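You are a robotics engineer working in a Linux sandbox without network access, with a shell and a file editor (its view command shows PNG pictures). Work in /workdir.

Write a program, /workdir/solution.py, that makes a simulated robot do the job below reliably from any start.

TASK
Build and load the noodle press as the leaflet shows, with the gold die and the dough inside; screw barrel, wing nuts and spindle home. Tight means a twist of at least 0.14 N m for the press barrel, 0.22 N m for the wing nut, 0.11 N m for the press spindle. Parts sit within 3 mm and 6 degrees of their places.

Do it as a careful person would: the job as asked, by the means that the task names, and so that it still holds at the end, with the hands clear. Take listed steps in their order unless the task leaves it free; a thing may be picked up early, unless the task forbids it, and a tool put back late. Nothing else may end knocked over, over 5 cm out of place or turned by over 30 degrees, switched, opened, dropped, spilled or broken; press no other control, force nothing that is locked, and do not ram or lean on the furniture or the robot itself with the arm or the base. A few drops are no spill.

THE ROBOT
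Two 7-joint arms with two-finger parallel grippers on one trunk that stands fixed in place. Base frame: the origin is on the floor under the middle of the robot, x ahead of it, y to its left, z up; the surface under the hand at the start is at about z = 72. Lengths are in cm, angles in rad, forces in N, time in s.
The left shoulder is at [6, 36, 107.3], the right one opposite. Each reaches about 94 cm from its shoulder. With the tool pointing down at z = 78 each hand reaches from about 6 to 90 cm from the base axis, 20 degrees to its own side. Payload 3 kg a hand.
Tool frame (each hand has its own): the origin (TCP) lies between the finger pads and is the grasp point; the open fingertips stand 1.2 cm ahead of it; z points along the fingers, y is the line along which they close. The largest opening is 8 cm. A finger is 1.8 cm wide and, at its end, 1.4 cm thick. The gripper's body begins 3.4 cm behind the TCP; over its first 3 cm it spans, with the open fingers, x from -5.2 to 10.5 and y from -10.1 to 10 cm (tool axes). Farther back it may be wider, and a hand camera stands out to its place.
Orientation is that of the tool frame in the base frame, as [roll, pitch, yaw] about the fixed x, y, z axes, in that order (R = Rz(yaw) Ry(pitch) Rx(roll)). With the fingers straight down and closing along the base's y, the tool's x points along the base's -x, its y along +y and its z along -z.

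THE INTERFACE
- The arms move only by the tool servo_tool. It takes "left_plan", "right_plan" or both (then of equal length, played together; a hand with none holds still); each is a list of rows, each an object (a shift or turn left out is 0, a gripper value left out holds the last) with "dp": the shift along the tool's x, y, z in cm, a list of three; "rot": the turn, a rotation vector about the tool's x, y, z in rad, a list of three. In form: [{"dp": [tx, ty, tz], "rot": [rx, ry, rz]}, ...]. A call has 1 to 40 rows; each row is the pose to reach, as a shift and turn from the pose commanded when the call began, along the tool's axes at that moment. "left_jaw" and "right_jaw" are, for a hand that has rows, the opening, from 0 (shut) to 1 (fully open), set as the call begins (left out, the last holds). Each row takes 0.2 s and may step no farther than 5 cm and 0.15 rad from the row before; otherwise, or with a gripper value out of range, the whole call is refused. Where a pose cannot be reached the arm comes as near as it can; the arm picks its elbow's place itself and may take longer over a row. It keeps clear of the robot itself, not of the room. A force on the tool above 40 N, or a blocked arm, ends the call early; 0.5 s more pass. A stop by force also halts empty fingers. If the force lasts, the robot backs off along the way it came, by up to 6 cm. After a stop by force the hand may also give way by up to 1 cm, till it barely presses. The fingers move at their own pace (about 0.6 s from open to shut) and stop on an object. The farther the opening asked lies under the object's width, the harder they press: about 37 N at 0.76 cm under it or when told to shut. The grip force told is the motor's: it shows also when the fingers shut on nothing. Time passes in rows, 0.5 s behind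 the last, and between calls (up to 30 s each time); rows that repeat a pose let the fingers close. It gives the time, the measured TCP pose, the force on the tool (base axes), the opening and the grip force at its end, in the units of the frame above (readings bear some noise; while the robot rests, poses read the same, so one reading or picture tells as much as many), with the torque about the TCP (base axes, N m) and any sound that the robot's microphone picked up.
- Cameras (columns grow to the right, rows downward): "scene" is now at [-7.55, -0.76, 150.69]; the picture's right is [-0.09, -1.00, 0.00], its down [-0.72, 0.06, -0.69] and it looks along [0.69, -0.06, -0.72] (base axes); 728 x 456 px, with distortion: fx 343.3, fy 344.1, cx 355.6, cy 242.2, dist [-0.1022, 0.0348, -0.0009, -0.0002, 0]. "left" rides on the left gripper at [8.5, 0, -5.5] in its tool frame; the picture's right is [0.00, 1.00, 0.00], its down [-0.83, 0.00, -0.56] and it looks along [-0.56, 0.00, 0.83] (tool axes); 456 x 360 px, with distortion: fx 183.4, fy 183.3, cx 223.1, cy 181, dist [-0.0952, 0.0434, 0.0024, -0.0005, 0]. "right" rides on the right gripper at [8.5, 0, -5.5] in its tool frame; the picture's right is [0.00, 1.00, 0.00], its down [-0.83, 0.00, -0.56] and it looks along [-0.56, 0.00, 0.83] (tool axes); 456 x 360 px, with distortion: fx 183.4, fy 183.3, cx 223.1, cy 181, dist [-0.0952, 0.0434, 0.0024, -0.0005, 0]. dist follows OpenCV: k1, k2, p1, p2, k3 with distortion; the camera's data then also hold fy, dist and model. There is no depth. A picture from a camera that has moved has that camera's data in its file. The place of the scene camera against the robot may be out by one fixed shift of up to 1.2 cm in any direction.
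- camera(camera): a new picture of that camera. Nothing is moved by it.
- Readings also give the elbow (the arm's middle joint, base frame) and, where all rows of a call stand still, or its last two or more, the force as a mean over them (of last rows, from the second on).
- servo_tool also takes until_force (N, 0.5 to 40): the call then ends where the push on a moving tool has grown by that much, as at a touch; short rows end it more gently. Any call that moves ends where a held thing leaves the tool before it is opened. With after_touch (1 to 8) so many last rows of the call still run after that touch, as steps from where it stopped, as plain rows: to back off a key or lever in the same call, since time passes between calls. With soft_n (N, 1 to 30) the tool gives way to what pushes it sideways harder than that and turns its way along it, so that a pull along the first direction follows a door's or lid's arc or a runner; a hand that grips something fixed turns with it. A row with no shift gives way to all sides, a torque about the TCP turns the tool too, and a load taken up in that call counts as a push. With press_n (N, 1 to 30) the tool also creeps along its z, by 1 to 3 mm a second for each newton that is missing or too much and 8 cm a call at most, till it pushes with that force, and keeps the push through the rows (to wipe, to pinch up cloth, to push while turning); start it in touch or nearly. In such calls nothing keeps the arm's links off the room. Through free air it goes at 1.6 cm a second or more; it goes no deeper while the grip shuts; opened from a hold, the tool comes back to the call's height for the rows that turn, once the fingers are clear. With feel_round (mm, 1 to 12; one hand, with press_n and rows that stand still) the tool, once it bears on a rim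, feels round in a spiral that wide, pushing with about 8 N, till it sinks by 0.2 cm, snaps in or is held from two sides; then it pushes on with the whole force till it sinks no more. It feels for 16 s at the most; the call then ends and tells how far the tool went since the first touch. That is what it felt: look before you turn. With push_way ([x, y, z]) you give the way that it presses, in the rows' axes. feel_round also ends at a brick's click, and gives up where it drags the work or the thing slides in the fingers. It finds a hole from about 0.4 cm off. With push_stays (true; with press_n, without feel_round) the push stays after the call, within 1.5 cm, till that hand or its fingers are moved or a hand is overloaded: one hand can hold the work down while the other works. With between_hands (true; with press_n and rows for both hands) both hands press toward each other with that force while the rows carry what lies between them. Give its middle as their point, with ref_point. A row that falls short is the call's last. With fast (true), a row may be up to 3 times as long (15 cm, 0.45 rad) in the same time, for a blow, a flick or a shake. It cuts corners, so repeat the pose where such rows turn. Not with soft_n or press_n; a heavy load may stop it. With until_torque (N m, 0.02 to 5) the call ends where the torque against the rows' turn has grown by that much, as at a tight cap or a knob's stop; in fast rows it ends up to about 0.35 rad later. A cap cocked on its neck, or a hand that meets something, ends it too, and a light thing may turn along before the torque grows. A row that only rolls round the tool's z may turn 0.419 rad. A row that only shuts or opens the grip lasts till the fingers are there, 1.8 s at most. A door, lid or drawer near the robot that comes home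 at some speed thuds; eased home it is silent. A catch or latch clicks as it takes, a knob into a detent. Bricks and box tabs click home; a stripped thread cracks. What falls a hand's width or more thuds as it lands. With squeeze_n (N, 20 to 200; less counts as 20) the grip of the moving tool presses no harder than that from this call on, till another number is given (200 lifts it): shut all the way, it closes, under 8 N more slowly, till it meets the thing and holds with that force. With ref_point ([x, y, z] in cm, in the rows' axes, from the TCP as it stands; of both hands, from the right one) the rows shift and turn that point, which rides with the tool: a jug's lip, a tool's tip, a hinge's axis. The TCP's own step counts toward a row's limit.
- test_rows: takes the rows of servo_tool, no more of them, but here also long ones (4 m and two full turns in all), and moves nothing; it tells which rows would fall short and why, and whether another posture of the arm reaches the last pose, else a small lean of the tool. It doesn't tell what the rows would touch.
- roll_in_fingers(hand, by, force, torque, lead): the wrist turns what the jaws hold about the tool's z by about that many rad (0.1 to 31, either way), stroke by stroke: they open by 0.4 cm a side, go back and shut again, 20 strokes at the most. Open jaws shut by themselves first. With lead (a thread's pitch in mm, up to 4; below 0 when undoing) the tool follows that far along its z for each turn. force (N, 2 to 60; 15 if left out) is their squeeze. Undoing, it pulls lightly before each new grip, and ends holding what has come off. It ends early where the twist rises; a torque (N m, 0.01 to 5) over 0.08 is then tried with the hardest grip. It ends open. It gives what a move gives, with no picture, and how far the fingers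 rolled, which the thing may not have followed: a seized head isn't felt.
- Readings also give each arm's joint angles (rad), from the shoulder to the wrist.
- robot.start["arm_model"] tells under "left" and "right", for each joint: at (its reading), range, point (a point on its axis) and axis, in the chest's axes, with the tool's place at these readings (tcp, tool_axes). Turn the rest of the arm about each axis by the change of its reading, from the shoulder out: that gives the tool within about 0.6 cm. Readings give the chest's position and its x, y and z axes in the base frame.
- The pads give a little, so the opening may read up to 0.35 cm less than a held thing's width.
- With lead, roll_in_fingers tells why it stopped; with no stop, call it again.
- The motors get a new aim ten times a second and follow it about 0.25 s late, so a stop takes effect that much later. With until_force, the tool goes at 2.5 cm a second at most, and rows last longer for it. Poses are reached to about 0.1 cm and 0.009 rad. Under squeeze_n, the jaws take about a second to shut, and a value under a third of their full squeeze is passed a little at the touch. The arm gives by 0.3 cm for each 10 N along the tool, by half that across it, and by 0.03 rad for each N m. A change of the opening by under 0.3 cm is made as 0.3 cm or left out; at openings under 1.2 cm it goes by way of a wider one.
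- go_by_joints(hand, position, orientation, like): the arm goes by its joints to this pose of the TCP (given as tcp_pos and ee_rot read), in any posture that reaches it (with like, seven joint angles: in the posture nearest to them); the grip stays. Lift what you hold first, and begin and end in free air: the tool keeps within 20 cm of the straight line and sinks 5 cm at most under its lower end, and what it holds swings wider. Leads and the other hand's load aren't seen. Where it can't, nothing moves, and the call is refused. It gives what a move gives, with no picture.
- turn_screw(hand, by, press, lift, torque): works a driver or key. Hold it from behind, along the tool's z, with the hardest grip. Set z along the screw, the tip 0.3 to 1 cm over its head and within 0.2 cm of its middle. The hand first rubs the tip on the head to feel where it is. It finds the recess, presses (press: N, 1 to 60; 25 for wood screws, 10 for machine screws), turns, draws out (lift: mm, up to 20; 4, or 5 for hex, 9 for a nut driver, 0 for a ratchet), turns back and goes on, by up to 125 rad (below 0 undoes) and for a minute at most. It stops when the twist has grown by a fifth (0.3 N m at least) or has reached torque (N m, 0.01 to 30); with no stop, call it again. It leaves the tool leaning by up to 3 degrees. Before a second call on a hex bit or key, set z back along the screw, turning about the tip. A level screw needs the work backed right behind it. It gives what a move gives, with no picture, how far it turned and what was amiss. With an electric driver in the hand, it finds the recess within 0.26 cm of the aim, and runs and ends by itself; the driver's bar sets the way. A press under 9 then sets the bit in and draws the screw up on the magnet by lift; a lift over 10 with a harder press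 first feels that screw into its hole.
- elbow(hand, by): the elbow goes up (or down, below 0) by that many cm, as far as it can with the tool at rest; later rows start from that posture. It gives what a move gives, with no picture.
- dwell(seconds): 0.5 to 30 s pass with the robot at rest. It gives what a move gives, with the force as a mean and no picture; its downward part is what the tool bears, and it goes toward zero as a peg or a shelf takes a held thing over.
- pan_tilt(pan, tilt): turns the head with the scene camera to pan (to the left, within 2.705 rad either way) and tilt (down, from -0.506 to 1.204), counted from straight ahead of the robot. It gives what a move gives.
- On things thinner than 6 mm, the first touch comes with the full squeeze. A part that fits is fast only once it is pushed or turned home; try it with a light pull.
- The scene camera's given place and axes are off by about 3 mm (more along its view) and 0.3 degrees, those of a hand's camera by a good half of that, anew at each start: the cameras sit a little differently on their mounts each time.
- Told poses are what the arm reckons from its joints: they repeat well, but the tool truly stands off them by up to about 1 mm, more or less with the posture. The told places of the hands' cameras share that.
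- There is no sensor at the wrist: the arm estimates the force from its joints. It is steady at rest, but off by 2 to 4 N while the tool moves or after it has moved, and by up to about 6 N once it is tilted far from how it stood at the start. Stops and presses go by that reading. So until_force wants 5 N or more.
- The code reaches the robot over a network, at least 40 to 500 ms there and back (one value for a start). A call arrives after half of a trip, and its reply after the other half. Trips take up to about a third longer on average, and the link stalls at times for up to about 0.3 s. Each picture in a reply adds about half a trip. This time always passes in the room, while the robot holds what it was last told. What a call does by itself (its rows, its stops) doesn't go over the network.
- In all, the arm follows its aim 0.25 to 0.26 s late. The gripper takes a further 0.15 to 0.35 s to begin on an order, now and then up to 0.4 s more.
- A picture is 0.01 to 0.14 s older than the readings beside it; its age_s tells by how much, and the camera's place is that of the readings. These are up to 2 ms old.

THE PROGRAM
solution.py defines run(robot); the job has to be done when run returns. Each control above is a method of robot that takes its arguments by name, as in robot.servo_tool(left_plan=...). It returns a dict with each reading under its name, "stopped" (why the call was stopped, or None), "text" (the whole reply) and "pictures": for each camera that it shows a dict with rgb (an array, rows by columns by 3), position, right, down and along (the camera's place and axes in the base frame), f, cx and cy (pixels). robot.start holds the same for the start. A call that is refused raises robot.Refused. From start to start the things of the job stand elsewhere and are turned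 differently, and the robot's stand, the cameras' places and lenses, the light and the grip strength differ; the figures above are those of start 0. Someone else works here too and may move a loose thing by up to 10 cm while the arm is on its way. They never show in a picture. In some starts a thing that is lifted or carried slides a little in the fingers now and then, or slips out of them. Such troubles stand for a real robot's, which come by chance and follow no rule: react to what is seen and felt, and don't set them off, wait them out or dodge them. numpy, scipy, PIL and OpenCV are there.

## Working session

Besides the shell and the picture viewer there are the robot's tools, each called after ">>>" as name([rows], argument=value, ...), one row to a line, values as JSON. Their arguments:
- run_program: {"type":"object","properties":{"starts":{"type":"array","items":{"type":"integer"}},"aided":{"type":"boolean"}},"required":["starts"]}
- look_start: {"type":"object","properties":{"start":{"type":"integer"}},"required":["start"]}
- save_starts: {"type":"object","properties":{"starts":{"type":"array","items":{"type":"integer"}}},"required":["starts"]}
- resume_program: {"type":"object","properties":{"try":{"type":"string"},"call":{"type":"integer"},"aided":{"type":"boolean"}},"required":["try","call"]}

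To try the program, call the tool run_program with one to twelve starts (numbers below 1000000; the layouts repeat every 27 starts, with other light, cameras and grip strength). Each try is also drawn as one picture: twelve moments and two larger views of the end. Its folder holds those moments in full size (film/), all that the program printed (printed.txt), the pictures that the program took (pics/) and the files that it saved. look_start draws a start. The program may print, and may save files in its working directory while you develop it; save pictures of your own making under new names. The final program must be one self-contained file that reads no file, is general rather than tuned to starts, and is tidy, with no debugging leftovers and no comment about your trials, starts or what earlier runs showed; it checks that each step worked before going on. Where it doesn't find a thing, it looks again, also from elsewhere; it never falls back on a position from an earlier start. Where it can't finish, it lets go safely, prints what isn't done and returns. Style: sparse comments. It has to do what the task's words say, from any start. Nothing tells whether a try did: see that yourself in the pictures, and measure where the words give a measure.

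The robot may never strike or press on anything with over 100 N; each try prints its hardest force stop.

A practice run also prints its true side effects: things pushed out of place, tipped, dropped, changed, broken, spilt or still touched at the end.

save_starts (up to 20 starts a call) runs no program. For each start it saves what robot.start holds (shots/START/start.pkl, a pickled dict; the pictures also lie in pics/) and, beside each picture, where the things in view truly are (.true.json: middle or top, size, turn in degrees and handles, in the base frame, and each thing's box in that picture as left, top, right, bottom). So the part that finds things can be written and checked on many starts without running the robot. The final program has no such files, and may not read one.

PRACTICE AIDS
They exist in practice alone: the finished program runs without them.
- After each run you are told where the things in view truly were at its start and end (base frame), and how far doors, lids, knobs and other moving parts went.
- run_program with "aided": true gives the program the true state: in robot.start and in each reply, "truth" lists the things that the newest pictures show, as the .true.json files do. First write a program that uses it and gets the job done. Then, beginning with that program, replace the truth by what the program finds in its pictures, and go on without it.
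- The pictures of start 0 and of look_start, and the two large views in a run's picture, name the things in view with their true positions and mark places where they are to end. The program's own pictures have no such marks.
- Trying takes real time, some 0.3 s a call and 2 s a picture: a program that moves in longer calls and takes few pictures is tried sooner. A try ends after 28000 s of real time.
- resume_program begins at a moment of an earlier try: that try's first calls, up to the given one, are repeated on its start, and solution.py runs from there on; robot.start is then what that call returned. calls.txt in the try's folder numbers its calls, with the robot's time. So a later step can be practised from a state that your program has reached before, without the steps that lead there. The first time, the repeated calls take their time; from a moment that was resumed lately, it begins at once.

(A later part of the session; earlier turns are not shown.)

```bash
cd /workdir; cat src/75_handling.py src/80_steps.py
```

```text
# ---------------------------------------------------------------- taking and putting down

LIGHT_GRIP, FIRM_GRIP, FULL_GRIP = 20, 28, 200
AWKWARD = 16
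DOUGH_WIDEST, LEAST_STEP = 2.95, 0.22
# Heights above the seat: where the part first meets it, under which the part counts as in, and how deep it is led.
# feel: how wide to feel round where it catches, in mm
Descent = namedtuple('Descent', 'rim entered deepest feel')


def adapted(move, before, part):
    """The move for the part as it really lies, or None if it has to be planned again."""
    axis = 2 if part.kind in ROUND else slice(0, 3)
    choices = before @ spin(np.array([0, np.pi]))
    before = min(choices, key=lambda T: np.abs(T[:3, axis] - part.T[:3, axis]).max())
    if move.grasp.cost > 9 or np.abs(before[:3, axis] - part.T[:3, axis]).max() > 0.06 or norm(before[:3, 3] - part.p) > 0.5:
        return None
    change = rotvec(part.T @ inv(before)) * Z if part.kind not in ROUND else swing(before[:3, 2], part.T[:3, 2]) * Z
    return move._replace(grasp=move.grasp._replace(T=pose(part.p, turn(change)) @ pose(-before[:3, 3]) @ move.grasp.T))


def take(cell, part, plan, depth=0):
    """Plans a move, checks it from near by and lifts the part. Returns the move, or None if nothing was lifted."""
    move = plan(cell.obstacles(part))
    if clear_way(cell, part, plan, move, depth):
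        return None
    for attempt in range(4):
        before, seen_from = part.T, move.grasp
        part.tried_grasps.append(seen_from.T)  # stays on the list if the arm is stopped on its way there
        is_there = cell.inspect(part, seen_from)
        part.tried_grasps.pop()
        if not is_there:
            return None
        move = adapted(move, before, part) or plan(cell.obstacles(part))
        if move is None:
            return None
        if attempt or move.grasp.hand == seen_from.hand:
            note('move', part.kind, move.cost, part, move.grasp.hand, move.grasp.hold, move.place is not None and move.place[:3, 3])
            grip(cell, part, move.grasp)
            return move


def pinch_dough(hand):
    """Closes till the fingers just bear on the dough. They overshoot a short step, so the opening asked never lies far
    under its width, which would dent it."""
    clear = DOUGH_WIDEST
    for attempt in range(12):
        hand.set_jaw(3.7 + 0.03 * (attempt % 4), squeeze_n=FULL_GRIP)
        hand.set_jaw(clear + 0.17 + 0.02 * (attempt % 3))
        if hand.opening - LEAST_STEP < clear - 0.07:
            continue
        hand.set_jaw(hand.opening - LEAST_STEP)
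        forces = [hand.reading('grasp_force')]
        for _ in range(2):
            hand.wait()
            forces.append(hand.reading('grasp_force'))
        note('pinch', 'dough', clear, None, hand.opening, *forces)
        if np.mean(forces) > 0.55:
            return
        clear = min(clear, hand.opening + 0.07)
    raise Trouble('the fingers did not feel the dough')


def grip(cell, part, grasp):
    hand = cell.hands[grasp.hand]
    part.tried_grasps.append(grasp.T)
    hand.go(shifted(grasp.T, 5 * Z), grasp.opening)
    for force in (6, 8, 10):
        touched = hand.touch_down(grasp.T, force, 0.45)
        if hand.p[2] < grasp.T[2, 3] + 0.4:
            break
    else:
        raise Trouble(f'the fingers did not get down beside the {part.kind}')
    if touched and tip_room(grasp.T, grasp.opening, grasp.hold.width, cell.obstacles()) < 0.3:
        hand.rise(0.1)
    if part.kind == 'dough':
        pinch_dough(hand)
    else:
        hand.set_jaw(0, squeeze_n=LIGHT_GRIP if part.kind == 'cup' else FULL_GRIP)
    note('grip', part.kind, hand.opening, None, hand.reading('grasp_force'), hand.p - grasp.T[:3, 3])
    if abs(hand.opening - grasp.hold.width) > 0.6:
        hand.set_jaw(max(grasp.opening, hand.opening + 0.5))
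        raise Trouble(f'the fingers did not close on the {part.kind} as planned')
    in_hand = inv(hand.T) @ grasp.T @ grasp.in_hand
    in_hand[1, 3] = grasp.in_hand[1, 3]
    if part.p[2] > 80 and 'force' in (hand.line(shifted(hand.T, 0.6 * Z), 0.15, until_force=14) or ''):
        hand.set_jaw(grasp.opening)
        raise Trouble(f'the {part.kind} does not come off')
    hand.load, hand.grasp = Thing(part.kind, in_hand), grasp
    cell.loose.remove(part)
    hand.line(shifted(hand.T, (4.5 if part.kind == 'dough' else 3) * Z), 1.5)
    hand.check_hold()
    if part.kind == 'dough' and not still_holds(cell, hand):
        raise Trouble('the dough slipped out of the fingers')


def still_holds(cell, hand):
    return hand.feels_load() and (hand.load.kind != 'dough' or cell.follow_load(hand, hand.look()))


def release(hand, opening):
    """Lets go, withdraws upward and returns the part as it was left."""
    part = hand.held
    hand.set_jaw(opening)
    hand.load = None
    hand.rise(5)
    return part


def put_down(cell, hand, place):
    kind, resting = hand.load.kind, place @ hand.grasp.in_hand
    if kind == 'spindle' and resting[2, 2] > 0.9:
        return stand_in_block(cell, hand, resting)
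    place = shifted(place, max(0, resting[2, 3] - (place @ hand.load.T)[2, 3]) * Z * (kind == 'dough'))
    hand.go(shifted(place, 2 * Z))
    for force in (5.5, 7.5):
        hand.touch_down(shifted(place, (0 if kind == 'dough' else -0.3) * Z), force, 0.3)
        if hand.p[2] < place[2, 3] + 0.3:
            break
    part = laid_flat(release(hand, hand.grasp.opening), cell.obstacles())
    part.T[2, 3] -= footing(part, cell.obstacles()) * (kind in BARS)
    cell.loose.append(part)
    return part


def upright_at(T, p):
    return pose(p, turn(swing(T[:3, 2], Z)) @ T[:3, :3])


def stand_in_block(cell, hand, resting):
    block = cell.known('block')
    for _ in range(3):
        hand.go(shifted(upright_at(resting, block.p + 3.3 * Z) @ inv(hand.load.T), 4.6 * Z))
        view = hand.look()
        cell.follow_load(hand, view)
        result = fit(block, [view], [*cell.obstacles(block), hand.held], [0.2, 0.2, 0.06, 0, 0, 0.01])
        note('block', 'block', result.share, result.thing, result.sight)
        block.T[:2, 3] = result.thing.p[:2]
        seat = upright_at(resting, block.p + 3.3 * Z)
        if lower(hand, seat, Descent(2.6, 1.6, 0.0, 7)):
            release(hand, hand.grasp.opening)
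            cell.loose.append(Thing('spindle', seat))
            return cell.loose[-1]
    raise Trouble('the spindle did not go into its block')


def lower(hand, seat, descent):
    """Lowers the held part into its seat, feeling round where it catches. True if it went in."""
    goal = seat @ inv(hand.load.T)
    hand.settle(shifted(goal, (descent.rim + 0.4) * Z))
    for attempt in range(4):
        hand.touch_down(shifted(goal, descent.deepest * Z), 6 + attempt, 0.2 if hand.p[2] - goal[2, 3] < 4 else 0.4)
        hand.check_hold()
        note('lower', hand.load.kind, hand.p[2] - goal[2, 3], hand.held, hand.reading('contact_force'))
        if hand.p[2] - goal[2, 3] < descent.entered:
            return True
        if descent.feel:
            found = hand.feel_round(descent.feel)
            hand.check_hold()
            note('felt', hand.load.kind, hand.p[2] - goal[2, 3], hand.held, hand.p - goal[:3, 3], hand.reading('contact_force'))
            if not found and attempt:
                break
            if found and hand.p[2] - goal[2, 3] < descent.entered + 0.25:
                return True
            goal[:2, 3] = hand.p[:2] if found else goal[:2, 3]
    return False


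def bring(cell, kind, stud):
    """Gets a part into a hand, held so that it can be seated."""
    part, moves = None, 0
    for _ in range(12):
        targets = seats(kind, cell.stand, stud)
        if part not in cell.loose:
            part = nearest_loose(cell, kind, targets[0, :3, 3])
        if not cell.settled:
            move_aside(cell, part)
            prepare(cell, False)
            continue
        hands = seating_hands(kind, targets, cell.obstacles(part))
        move = take(cell, part, lambda world: plan_step(part, world, hands, targets, leeway=10 * moves))
        if move and move.place is None:
            return cell.hands[move.grasp.hand]
        if move:
            part, moves = put_down(cell, cell.hands[move.grasp.hand], move.place), moves + 1
    raise Trouble(f'the {kind} could not be taken the right way')


def nearest_loose(cell, kind, point):
    if not any(t.kind == kind for t in cell.loose):
        cell.mirages = []
        cell.survey()
    if not any(t.kind == kind for t in cell.loose):
        raise Trouble(f'the {kind} was not found')
    return min((t for t in cell.loose if t.kind == kind), key=lambda t: norm(t.p - point))


def ease(part, world):
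    """The cost of the best grasp there is."""
    return min([g.cost for g in any_grasps(part, world)[:1]] + [99])


def move_aside(cell, part, keep_free=(), depth=0):
    """Puts the part down where it is easy to take once the press is built."""
    stand = building_site(cell)
    future = [stand, *finished_press(stand), *keep_free]
    stud = np.sign((inv(stand.T) @ part.T)[0, 3]) * POST * (part.kind == 'nut')
    hands = seating_hands(part.kind, seats(part.kind, stand, stud), cell.fixed + [stand])
    for _ in range(9):
        move = take(cell, part, lambda world: plan_step(part, world, hands, None, future), depth)
        if move:
            put_down(cell, cell.hands[move.grasp.hand], move.place)
        if move or part not in cell.loose:
            return
    raise Trouble(f'the {part.kind} could not be moved aside')


def lies_on(upper, part):
    hull = carry(part.T, part.shape.hull)
    above = np.c_[hull[hull[:, 2] > part.p[2]] + 0.7 * Z, np.zeros((hull[:, 2] > part.p[2]).sum())]
    return upper.p[2] > part.p[2] and clearance(above[None], [upper])[0] < 0


def clear_way(cell, part, plan, move, depth):
    """Moves what hinders the plan for the part: another part or the stand. True if it did so."""
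    others = [t for t in cell.loose if t is not part and t.kind != 'ribbon die'] if depth < 2 else []
    keep_free = [Thing('elbow room', pose(part.p))]
    for other in others:
        if lies_on(other, part):
            move_aside(cell, other, keep_free, depth + 1)
            return True
    if move and move.grasp.cost < AWKWARD + 6 * (part.kind == 'nut'):
        return False
    posts_free = all(t.kind != 'yoke' for t in cell.built) and all(t.p[2] < 78 for t in cell.loose)
    if posts_free and depth < 2 and ease(part, cell.fixed + cell.press) >= AWKWARD + 12 * bool(cell.built) and make_room(cell, part, depth):
        return True
    near = [t for t in others if not move or norm(t.p - part.p) < t.shape.radius + part.shape.radius + 8]
    plans = [(plan(cell.obstacles(part, other)), other) for other in near]
    freed, other = min((p for p in plans if p[0]), key=lambda p: p[0].cost + 5 * (p[1].kind in BARS), default=(None, None))
    if freed and (not move or freed.grasp.cost < move.grasp.cost - 8):
        if freed.place is not None:
            resting = freed.place @ freed.grasp.in_hand
            keep_free += [Thing(part.kind, resting), Thing('elbow room', pose(resting[:3, 3]))]
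        move_aside(cell, other, keep_free, depth + 1)
        return True
    if move:
        return False
    part.confirmed = not part.confirmed
    if part.confirmed:
        cell.confirm(part)
    elif not (part.kind in BARS and drag_nearer(cell, part)):
        raise Trouble(f'there is no way to take the {part.kind}')
    return True


def drag_nearer(cell, bar):
    plan = plan_drag(bar, cell.obstacles(bar))
    if plan is None:
        return False
    hand, path = cell.hands[plan[0]], plan[1]
    hand.go(shifted(path[0], 4 * Z), 0)
    thing, score = cell.locate(bar, [hand.look()], 2.5)
    note('drag', bar.kind, score, thing)
    if score >= LEAST_SCORE[bar.kind]:
        holes = [min(carry(t.T, np.array([[-POST, 0, 0.55], [POST, 0, 0.55]])), key=lambda p: norm(p - path[0, :3, 3])) for t in (bar, thing)]
        path = shifted(path, holes[1] - holes[0])
        hand.settle(shifted(path[0], 2 * Z), 0.1)
        hand.touch_down(shifted(path[0], -0.7 * Z), 6, 0.2)
        note('hook', bar.kind, hand.p[2] - path[0, 2, 3], None, hand.reading('contact_force'))
        for step in np.diff(path[:, :3, 3], axis=0):
            hand.line(shifted(hand.T, step), 0.5, press_n=7, push_way=list(map(float, -hand.T[2, :3])))
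            note('hooked', bar.kind, hand.p[2] - path[0, 2, 3], None, hand.p, hand.reading('contact_force'))
        hand.rise(5)
    cell.loose.remove(bar)
    if not cell.search_near(bar.kind, hand.p, 15):
        cell.survey()
    return True


def make_room(cell, part=None, depth=0):
    """Slides the stand to a better place, or first moves a part that is in its way. True if it did either."""
    move, in_the_way = plan_shift(cell.press, cell.home, cell.obstacles(), part, depth < 2) or (None, [])
    if in_the_way:
        move_aside(cell, in_the_way[0], [Thing('stand', T) for T in move.place[5::6]], depth + 1)
    elif move:
        shift_stand(cell, move)
    return move is not None


def shift_stand(cell, move):
    grasp = move.grasp
    hand = cell.hands[grasp.hand]
    hand.go(shifted(grasp.T, 6 * Z), grasp.opening)
    cell.follow_stand([hand.look()])
    start = cell.stand.T @ inv(grasp.in_hand)
    hand.settle(shifted(start, 5 * Z), 0.1)
    for force in (8, 10):
        hand.touch_down(start, force, 0.45)
        if hand.p[2] < start[2, 3] + 0.5:
            break
    else:
        raise Trouble('the fingers did not get down beside the post')
    hand.set_jaw(0, squeeze_n=FULL_GRIP)
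    way, lifts = start @ inv(grasp.T) @ move.place @ inv(grasp.in_hand), np.outer([0.4, 0.8, 1.2, 1.6, 1.9], Z)
    if hand.opening > 0.9:
        hand.play(np.concatenate([shifted(start, lifts), shifted(way, lifts[-1]), shifted(way[-1], lifts[-1] - lifts)]))
    note('shift', 'stand', hand.opening, None, hand.reading('contact_force'), hand.p - way[-1, :3, 3], way[-1, :3, 3] - start[:3, 3])
    cell.put_stand(way[norm(way[:, :2, 3] - hand.p[:2]).argmin()] @ grasp.in_hand)
    cell.settled = False
    if hand.opening > 0.5:
        hand.set_jaw(grasp.opening + 1)
    hand.rise(6)
    if not cell.follow_stand(cell.look_at(cell.stand.p + 6 * Z, 2, [hand.name]), slack=1.5):
        raise Lost('the stand is not where it was slid')


def is_astray(cell):
    return displacement(cell.stand.T, cell.home) > 1.07


def building_site(cell):
    return Thing('stand', cell.home if is_astray(cell) else cell.stand.T)


def shut_in(cell, part):
    """Whether the part would be hard to take once the press is built."""
    stand = building_site(cell)
    if part.kind == 'ribbon die' or clearance(np.r_[part.p, part.shape.radius + 10][None], [stand]) >= 3:
        return False
    press = finished_press(stand) * (part.kind not in ('cup', 'bridge'))
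    return ease(part, [*cell.fixed, stand, *press]) > max(AWKWARD - 4, ease(part, cell.fixed) + 6)


def prepare(cell, fetching):
    """Fetches the parts that the built press would shut in, and brings the stand into reach of the hands."""
    if not cell.stand:
        cell.survey()
    for _ in range(16):
        part = next((t for t in cell.loose if fetching and shut_in(cell, t)), None)
        if part:
            move_aside(cell, part)
        elif stand_strain(cell.stand) < 3 and not is_astray(cell) or not make_room(cell):
            break
    cell.settled = True


# ---------------------------------------------------------------- the steps of the leaflet

DESCENTS = {
    'cup': Descent(0.4, 0.6, -0.3, 0), 'bridge': Descent(11.7, 0.6, -0.3, 3), 'die': Descent(0.6, 0.35, 0.1, 3),
    'barrel': Descent(1.1, 0.9, 0.2, 0), 'dough': Descent(4.8, 4.2, 3.8, 0), 'piston': Descent(1.6, 0.9, 0.25, 0),
    'yoke': Descent(2.7, 0.5, -0.3, 3), 'nut': Descent(1.5, 1.1, 0.4, 5), 'spindle': Descent(2.0, 1.4, 0.45, 4)}
# turn, travel: how far the part turns and sinks at the least; rise: the TCP above it; opening, jaw: to wind back and to drive it
Thread = namedtuple('Thread', 'tight turn travel rise opening jaw pace options')
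THREADS = {
    'barrel': Thread(0.14, 18, 0.2, 2.75, 5.0, 0, 0.3, dict(squeeze_n=FIRM_GRIP, until_torque=0.55)),
    'nut': Thread(0.22, 44, 0.7, 0.42, 4.7, 1.9, 0.4, dict(squeeze_n=FIRM_GRIP, until_torque=0.8)),
    'spindle': Thread(0.11, 28, 0.6, 2.7, 5.2, 0, 0.25, dict(squeeze_n=LIGHT_GRIP, until_torque=0.5, press_n=3))}
TWIST_MARGIN = 0.25
# the half-open fingers drive a nut's wings like a fork: the wings' lag behind them as a stroke begins and ends
FORK_LAG = (0.25, 0.66)


def sweep(hand, p, opening, world):
    """The widest range of yaws in which the hand can turn about the vertical through p, from its anticlockwise end."""
    side = SIDES[hand.name]
    yaws = np.sort(np.arctan2(p[1] + 36 * side, p[0] - 6) - side * np.linspace(*ROLL_RANGE, 108))[::-1]
    cost = strain(hand.name, tool(p, yaws), opening, world)
    runs = [list(run) for free, run in itertools.groupby(range(len(yaws)), lambda i: cost[i] < cost.min() + 14) if free]
    if not runs:
        raise Trouble('the hand cannot turn over the press')
    longest = max(runs, key=len)
    return yaws[longest[0]], yaws[longest[-1]]


def choose_seat(cell, hand, stud):
    kind = hand.load.kind
    targets = seats(kind, cell.stand, stud)
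    T = targets @ inv(hand.load.T)
    cost = seat_strain(hand.name, hand.load.T, hand.grasp.hold.width, targets, cell.obstacles())
    roll = posture(hand.name, T)[1]
    if kind in ('nut', 'spindle'):
        cost += 3 * SIDES[hand.name] * roll
    else:
        cost += 0.5 * np.abs(roll - hand.roll)
    if not np.isfinite(cost.min()):
        raise Trouble(f'the {kind} cannot be brought to its place')
    return cost.argmin()


def seat(cell, hand, stud):
    """Carries the held part over its place, measures both there and lowers it. Returns the pose of the seat."""
    kind, choice = hand.load.kind, choose_seat(cell, hand, stud)
    descent = DESCENTS[kind]

    def goal():
        return seats(kind, cell.stand, stud)[choice] @ inv(hand.load.T)

    for attempt in range(4):
        expected = goal()
        hand.go(shifted(expected, (descent.rim + 2) * Z))
        view = hand.look()
        if not cell.follow_load(hand, view):
            raise Trouble(f'the {kind} is not in the fingers as it was taken')
        if not cell.follow_stand([view], [hand.held]):
            raise Lost('the stand is not where it was')
        if (attempt or norm((goal() - expected)[:3, 3]) < 0.35) and lower(hand, goal() @ hand.load.T, descent):
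            return goal() @ hand.load.T
    raise Lost(f'the {kind} did not go into its place')


def twirl(hand, angle, pace, jaw=None, at=None, **options):
    """Turns the hand clockwise about its own axis, once the fingers have moved and it stands at the point."""
    waits = 2 * (jaw is not None or at is not None)
    angles = np.r_[np.zeros(waits), np.linspace(0, angle, int(np.ceil(abs(angle) / pace)) + 1)[1:]]
    shift = np.zeros(3) if at is None else carry(inv(hand.T), at[None])[0]
    return hand.send([shift] * len(angles), np.outer(angles, Z), jaw, **options) if len(angles) else None


def wind_back(hand, point, yaw, opening):
    twirl(hand, hand.yaw - yaw, 0.4, opening, point)
    hand.settle(tool(point, yaw), 0.13)


def resists(hand, twist):
    """Grips and turns on in small steps; true once the part stands against this twist."""
    hand.set_jaw(0)
    before = -np.inf
    for _ in range(7):
        twirl(hand, 0.03, 0.1)
        note('more', 'screw', hand.twist, None, hand.opening, hand.reading('grasp_force'), twist)
        if hand.twist > twist or min(hand.twist, before) > twist - 0.09:
            return True
        before = hand.twist
    return False


def start_thread(cell, hand, nut):
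    """Turns the nut by the tips of its wings with a light push, so that the thread takes."""
    last = sweep(hand, nut.p + 0.3 * Z, THREADS['nut'].opening, cell.obstacles(nut))[1]
    twirl(hand, max(hand.yaw - last - 0.3, 0), 0.4, press_n=4, squeeze_n=LIGHT_GRIP)
    nut.T = pose(nut.p) @ spin(hand.yaw + np.pi / 2)


def screw(cell, hand, part):
    """Turns the part stroke by stroke; true once it is tight."""
    thread, forked = THREADS[part.kind], part.kind == 'nut'
    first, last = sweep(hand, part.p + thread.rise * Z, thread.opening, cell.obstacles(part))
    note('sweep', part.kind, first, None, last)
    turned, idle = 0.0, [0.0]
    while turned < 1.7 * thread.turn:
        centre = part.p + (thread.rise + thread.travel * max(0, 1 - turned / thread.turn)) * Z
        start = first - (first - heading(part.T) + FORK_LAG[0]) % np.pi * forked
        wind_back(hand, centre, start, thread.opening)
        tight = thread.tight + TWIST_MARGIN + np.median(idle)
        if turned > thread.turn and resists(hand, tight):
            return True
        stopped = twirl(hand, hand.yaw - last - 0.22, thread.pace, thread.jaw, **thread.options)
        note('stroke', part.kind, turned, None, hand.twist, hand.opening, hand.reading('grasp_force'), (stopped or '')[15:60], hand.p - part.p, hand.reading('contact_force'))
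        turned += max(start - hand.yaw - np.ptp(FORK_LAG) * forked, 1)
        part.T = pose(part.p) @ spin(hand.yaw + FORK_LAG[1])
        if not stopped:
            idle.append(hand.twist)
        elif 'torque' in stopped and resists(hand, tight):
            return True
    return False


STEPS = [('cup', 0), ('bridge', 0), ('die', 0), ('barrel', 0), ('dough', 0), ('piston', 0), ('yoke', 0),
         ('nut', -POST), ('nut', POST), ('spindle', 0)]


def is_near(part, place, height):
    off = part.p - place
    return norm(off[:2]) < (0.2 if part.kind == 'cup' else 0.35) and abs(off[2]) < height and part.up[2] > 0.99


def sits_right(cell, part, views):
    cell.follow_stand(views)
    if part.kind == 'dough':
        return cell.dough_is_in(views)
    turns = np.outer([-0.35, 0.35], np.eye(6)[5]) * (part.kind in THREADS)
    thing = best_fit(part, turns, views, cell.obstacles(part), [0.3, 0.3, 0.2, 0.03, 0.03, 0.2]).thing
    note('seated', part.kind, rating(thing, views, []), thing, thing.p - part.p)
    return rating(thing, views, []) > (0.68 if part.kind == 'die' else 0.35) and is_near(thing, part.p, 0.3)


def reach_for(cell, part, stud):
    """Brings a hand down around a part that is on its thread."""
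    world, thread = cell.obstacles(part), THREADS[part.kind]
    hand = cell.hands[seating_hands(part.kind, seats(part.kind, cell.stand, stud), world)[0]]
    centre = part.p + (thread.rise + thread.travel) * Z
    goal = tool(centre, np.mean(sweep(hand, centre, thread.opening, world)))
    hand.go(shifted(goal, 5 * Z), thread.opening + 0.6)
    if hand.touch_down(goal, 9, 0.4):
        raise Trouble(f'the fingers did not get down beside the {part.kind}')
    return hand


def install(cell, kind, stud):
    place = seats(kind, cell.stand, stud)[0]
    part = next((t for t in cell.built + cell.loose if t.kind == kind and is_near(t, place[:3, 3], 0.55)), None)
    if part is None:
        hand = bring(cell, kind, stud)
        part, hand.load = Thing(kind, seat(cell, hand, stud)), None
        cell.built.append(part)
        if kind == 'nut':
            start_thread(cell, hand, part)
    else:
        if part in cell.loose:
            cell.loose.remove(part)
            cell.built.append(part)
        part.T = place @ spin((heading(part.T) - heading(place)) * (kind == 'nut'))
        if kind not in THREADS:
            return
        hand = reach_for(cell, part, stud)
    tight = kind not in THREADS or screw(cell, hand, part)
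    hand.set_jaw(THREADS[kind].opening if kind in THREADS else min(hand.grasp.hold.width + 1.0, hand.grasp.hold.opening))
    hand.rise(6)
    if not (sits_right(cell, part, [hand.look()]) or sits_right(cell, part, cell.look_at(part.p + Z, 2, [hand.name]))):
        cell.built.remove(part)
        cell.look_for(hand, Thing(kind, shifted(part.T, (5 if kind == 'dough' else 1.5) * Z)))
        raise Trouble(f'the {kind} is not in its place')
    if not tight:
        raise Trouble(f'the {kind} is not tight')


def set_aside(cell, hand):
    grasp = hand.grasp
    taken = Thing(hand.load.kind, grasp.T @ grasp.in_hand)
    move = plan_move(taken, cell.obstacles(), [grasp], Z if taken.up[2] > 0.7 else taken.up)
    put_down(cell, hand, move.place if move else grasp.T)


def recover(cell, thoroughly):
    """Leaves the hands empty and in free air, and finds out where things are now."""
    for hand in cell.hands.values():
        if hand.load and still_holds(cell, hand):
            set_aside(cell, hand)
        elif hand.load:
            part, hand.load = hand.held, None
            hand.set_jaw(hand.grasp.opening)
            hand.rise(np.clip(part.p[2] + 9 - hand.p[2], 3, 9) if part.p[2] < 85 else 2)
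            cell.look_for(hand, part)
        elif not hand.parked:
            if hand.reading('grasp_force') > 1:
                hand.set_jaw(hand.opening + 1)
            hand.rise(np.clip(98 - hand.p[2], 0, 5))
    if thoroughly:
        cell.survey()


def persist(cell, name, action, attempts):
    """Tries a step until it works; false if it will not."""
    lost = False
    for attempt in range(attempts):
        try:
            if attempt:
                recover(cell, lost or attempt % 4 == 3)
            action()
            return True
        except (Trouble, cell.robot.Refused) as trouble:
            print(f'{name}: {trouble}')
            lost = isinstance(trouble, Lost)
    return False


def withdraw(cell):
    for hand in cell.hands.values():
        try:
            if hand.load:
                hand.touch_down(shifted(hand.T, (TABLE + 1.5 - hand.p[2]) * Z), 8, 0.5)
                release(hand, hand.grasp.opening)
            if not hand.parked:
                hand.park()
        except (Trouble, cell.robot.Refused) as trouble:
            print(f'the {hand.name} hand could not withdraw: {trouble}')


def run(robot):
    cell = Cell(robot)
    to_do = list(STEPS)
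    if any(persist(cell, 'preparation', lambda: prepare(cell, fetching), 8) for fetching in (True, False)):
        while to_do and persist(cell, to_do[0][0], lambda: install(cell, *to_do[0]), 13):
            to_do.pop(0)
    withdraw(cell)
    print('Not done: ' + ', '.join(kind for kind, _ in to_do) if to_do else 'The press is built and loaded.')
```

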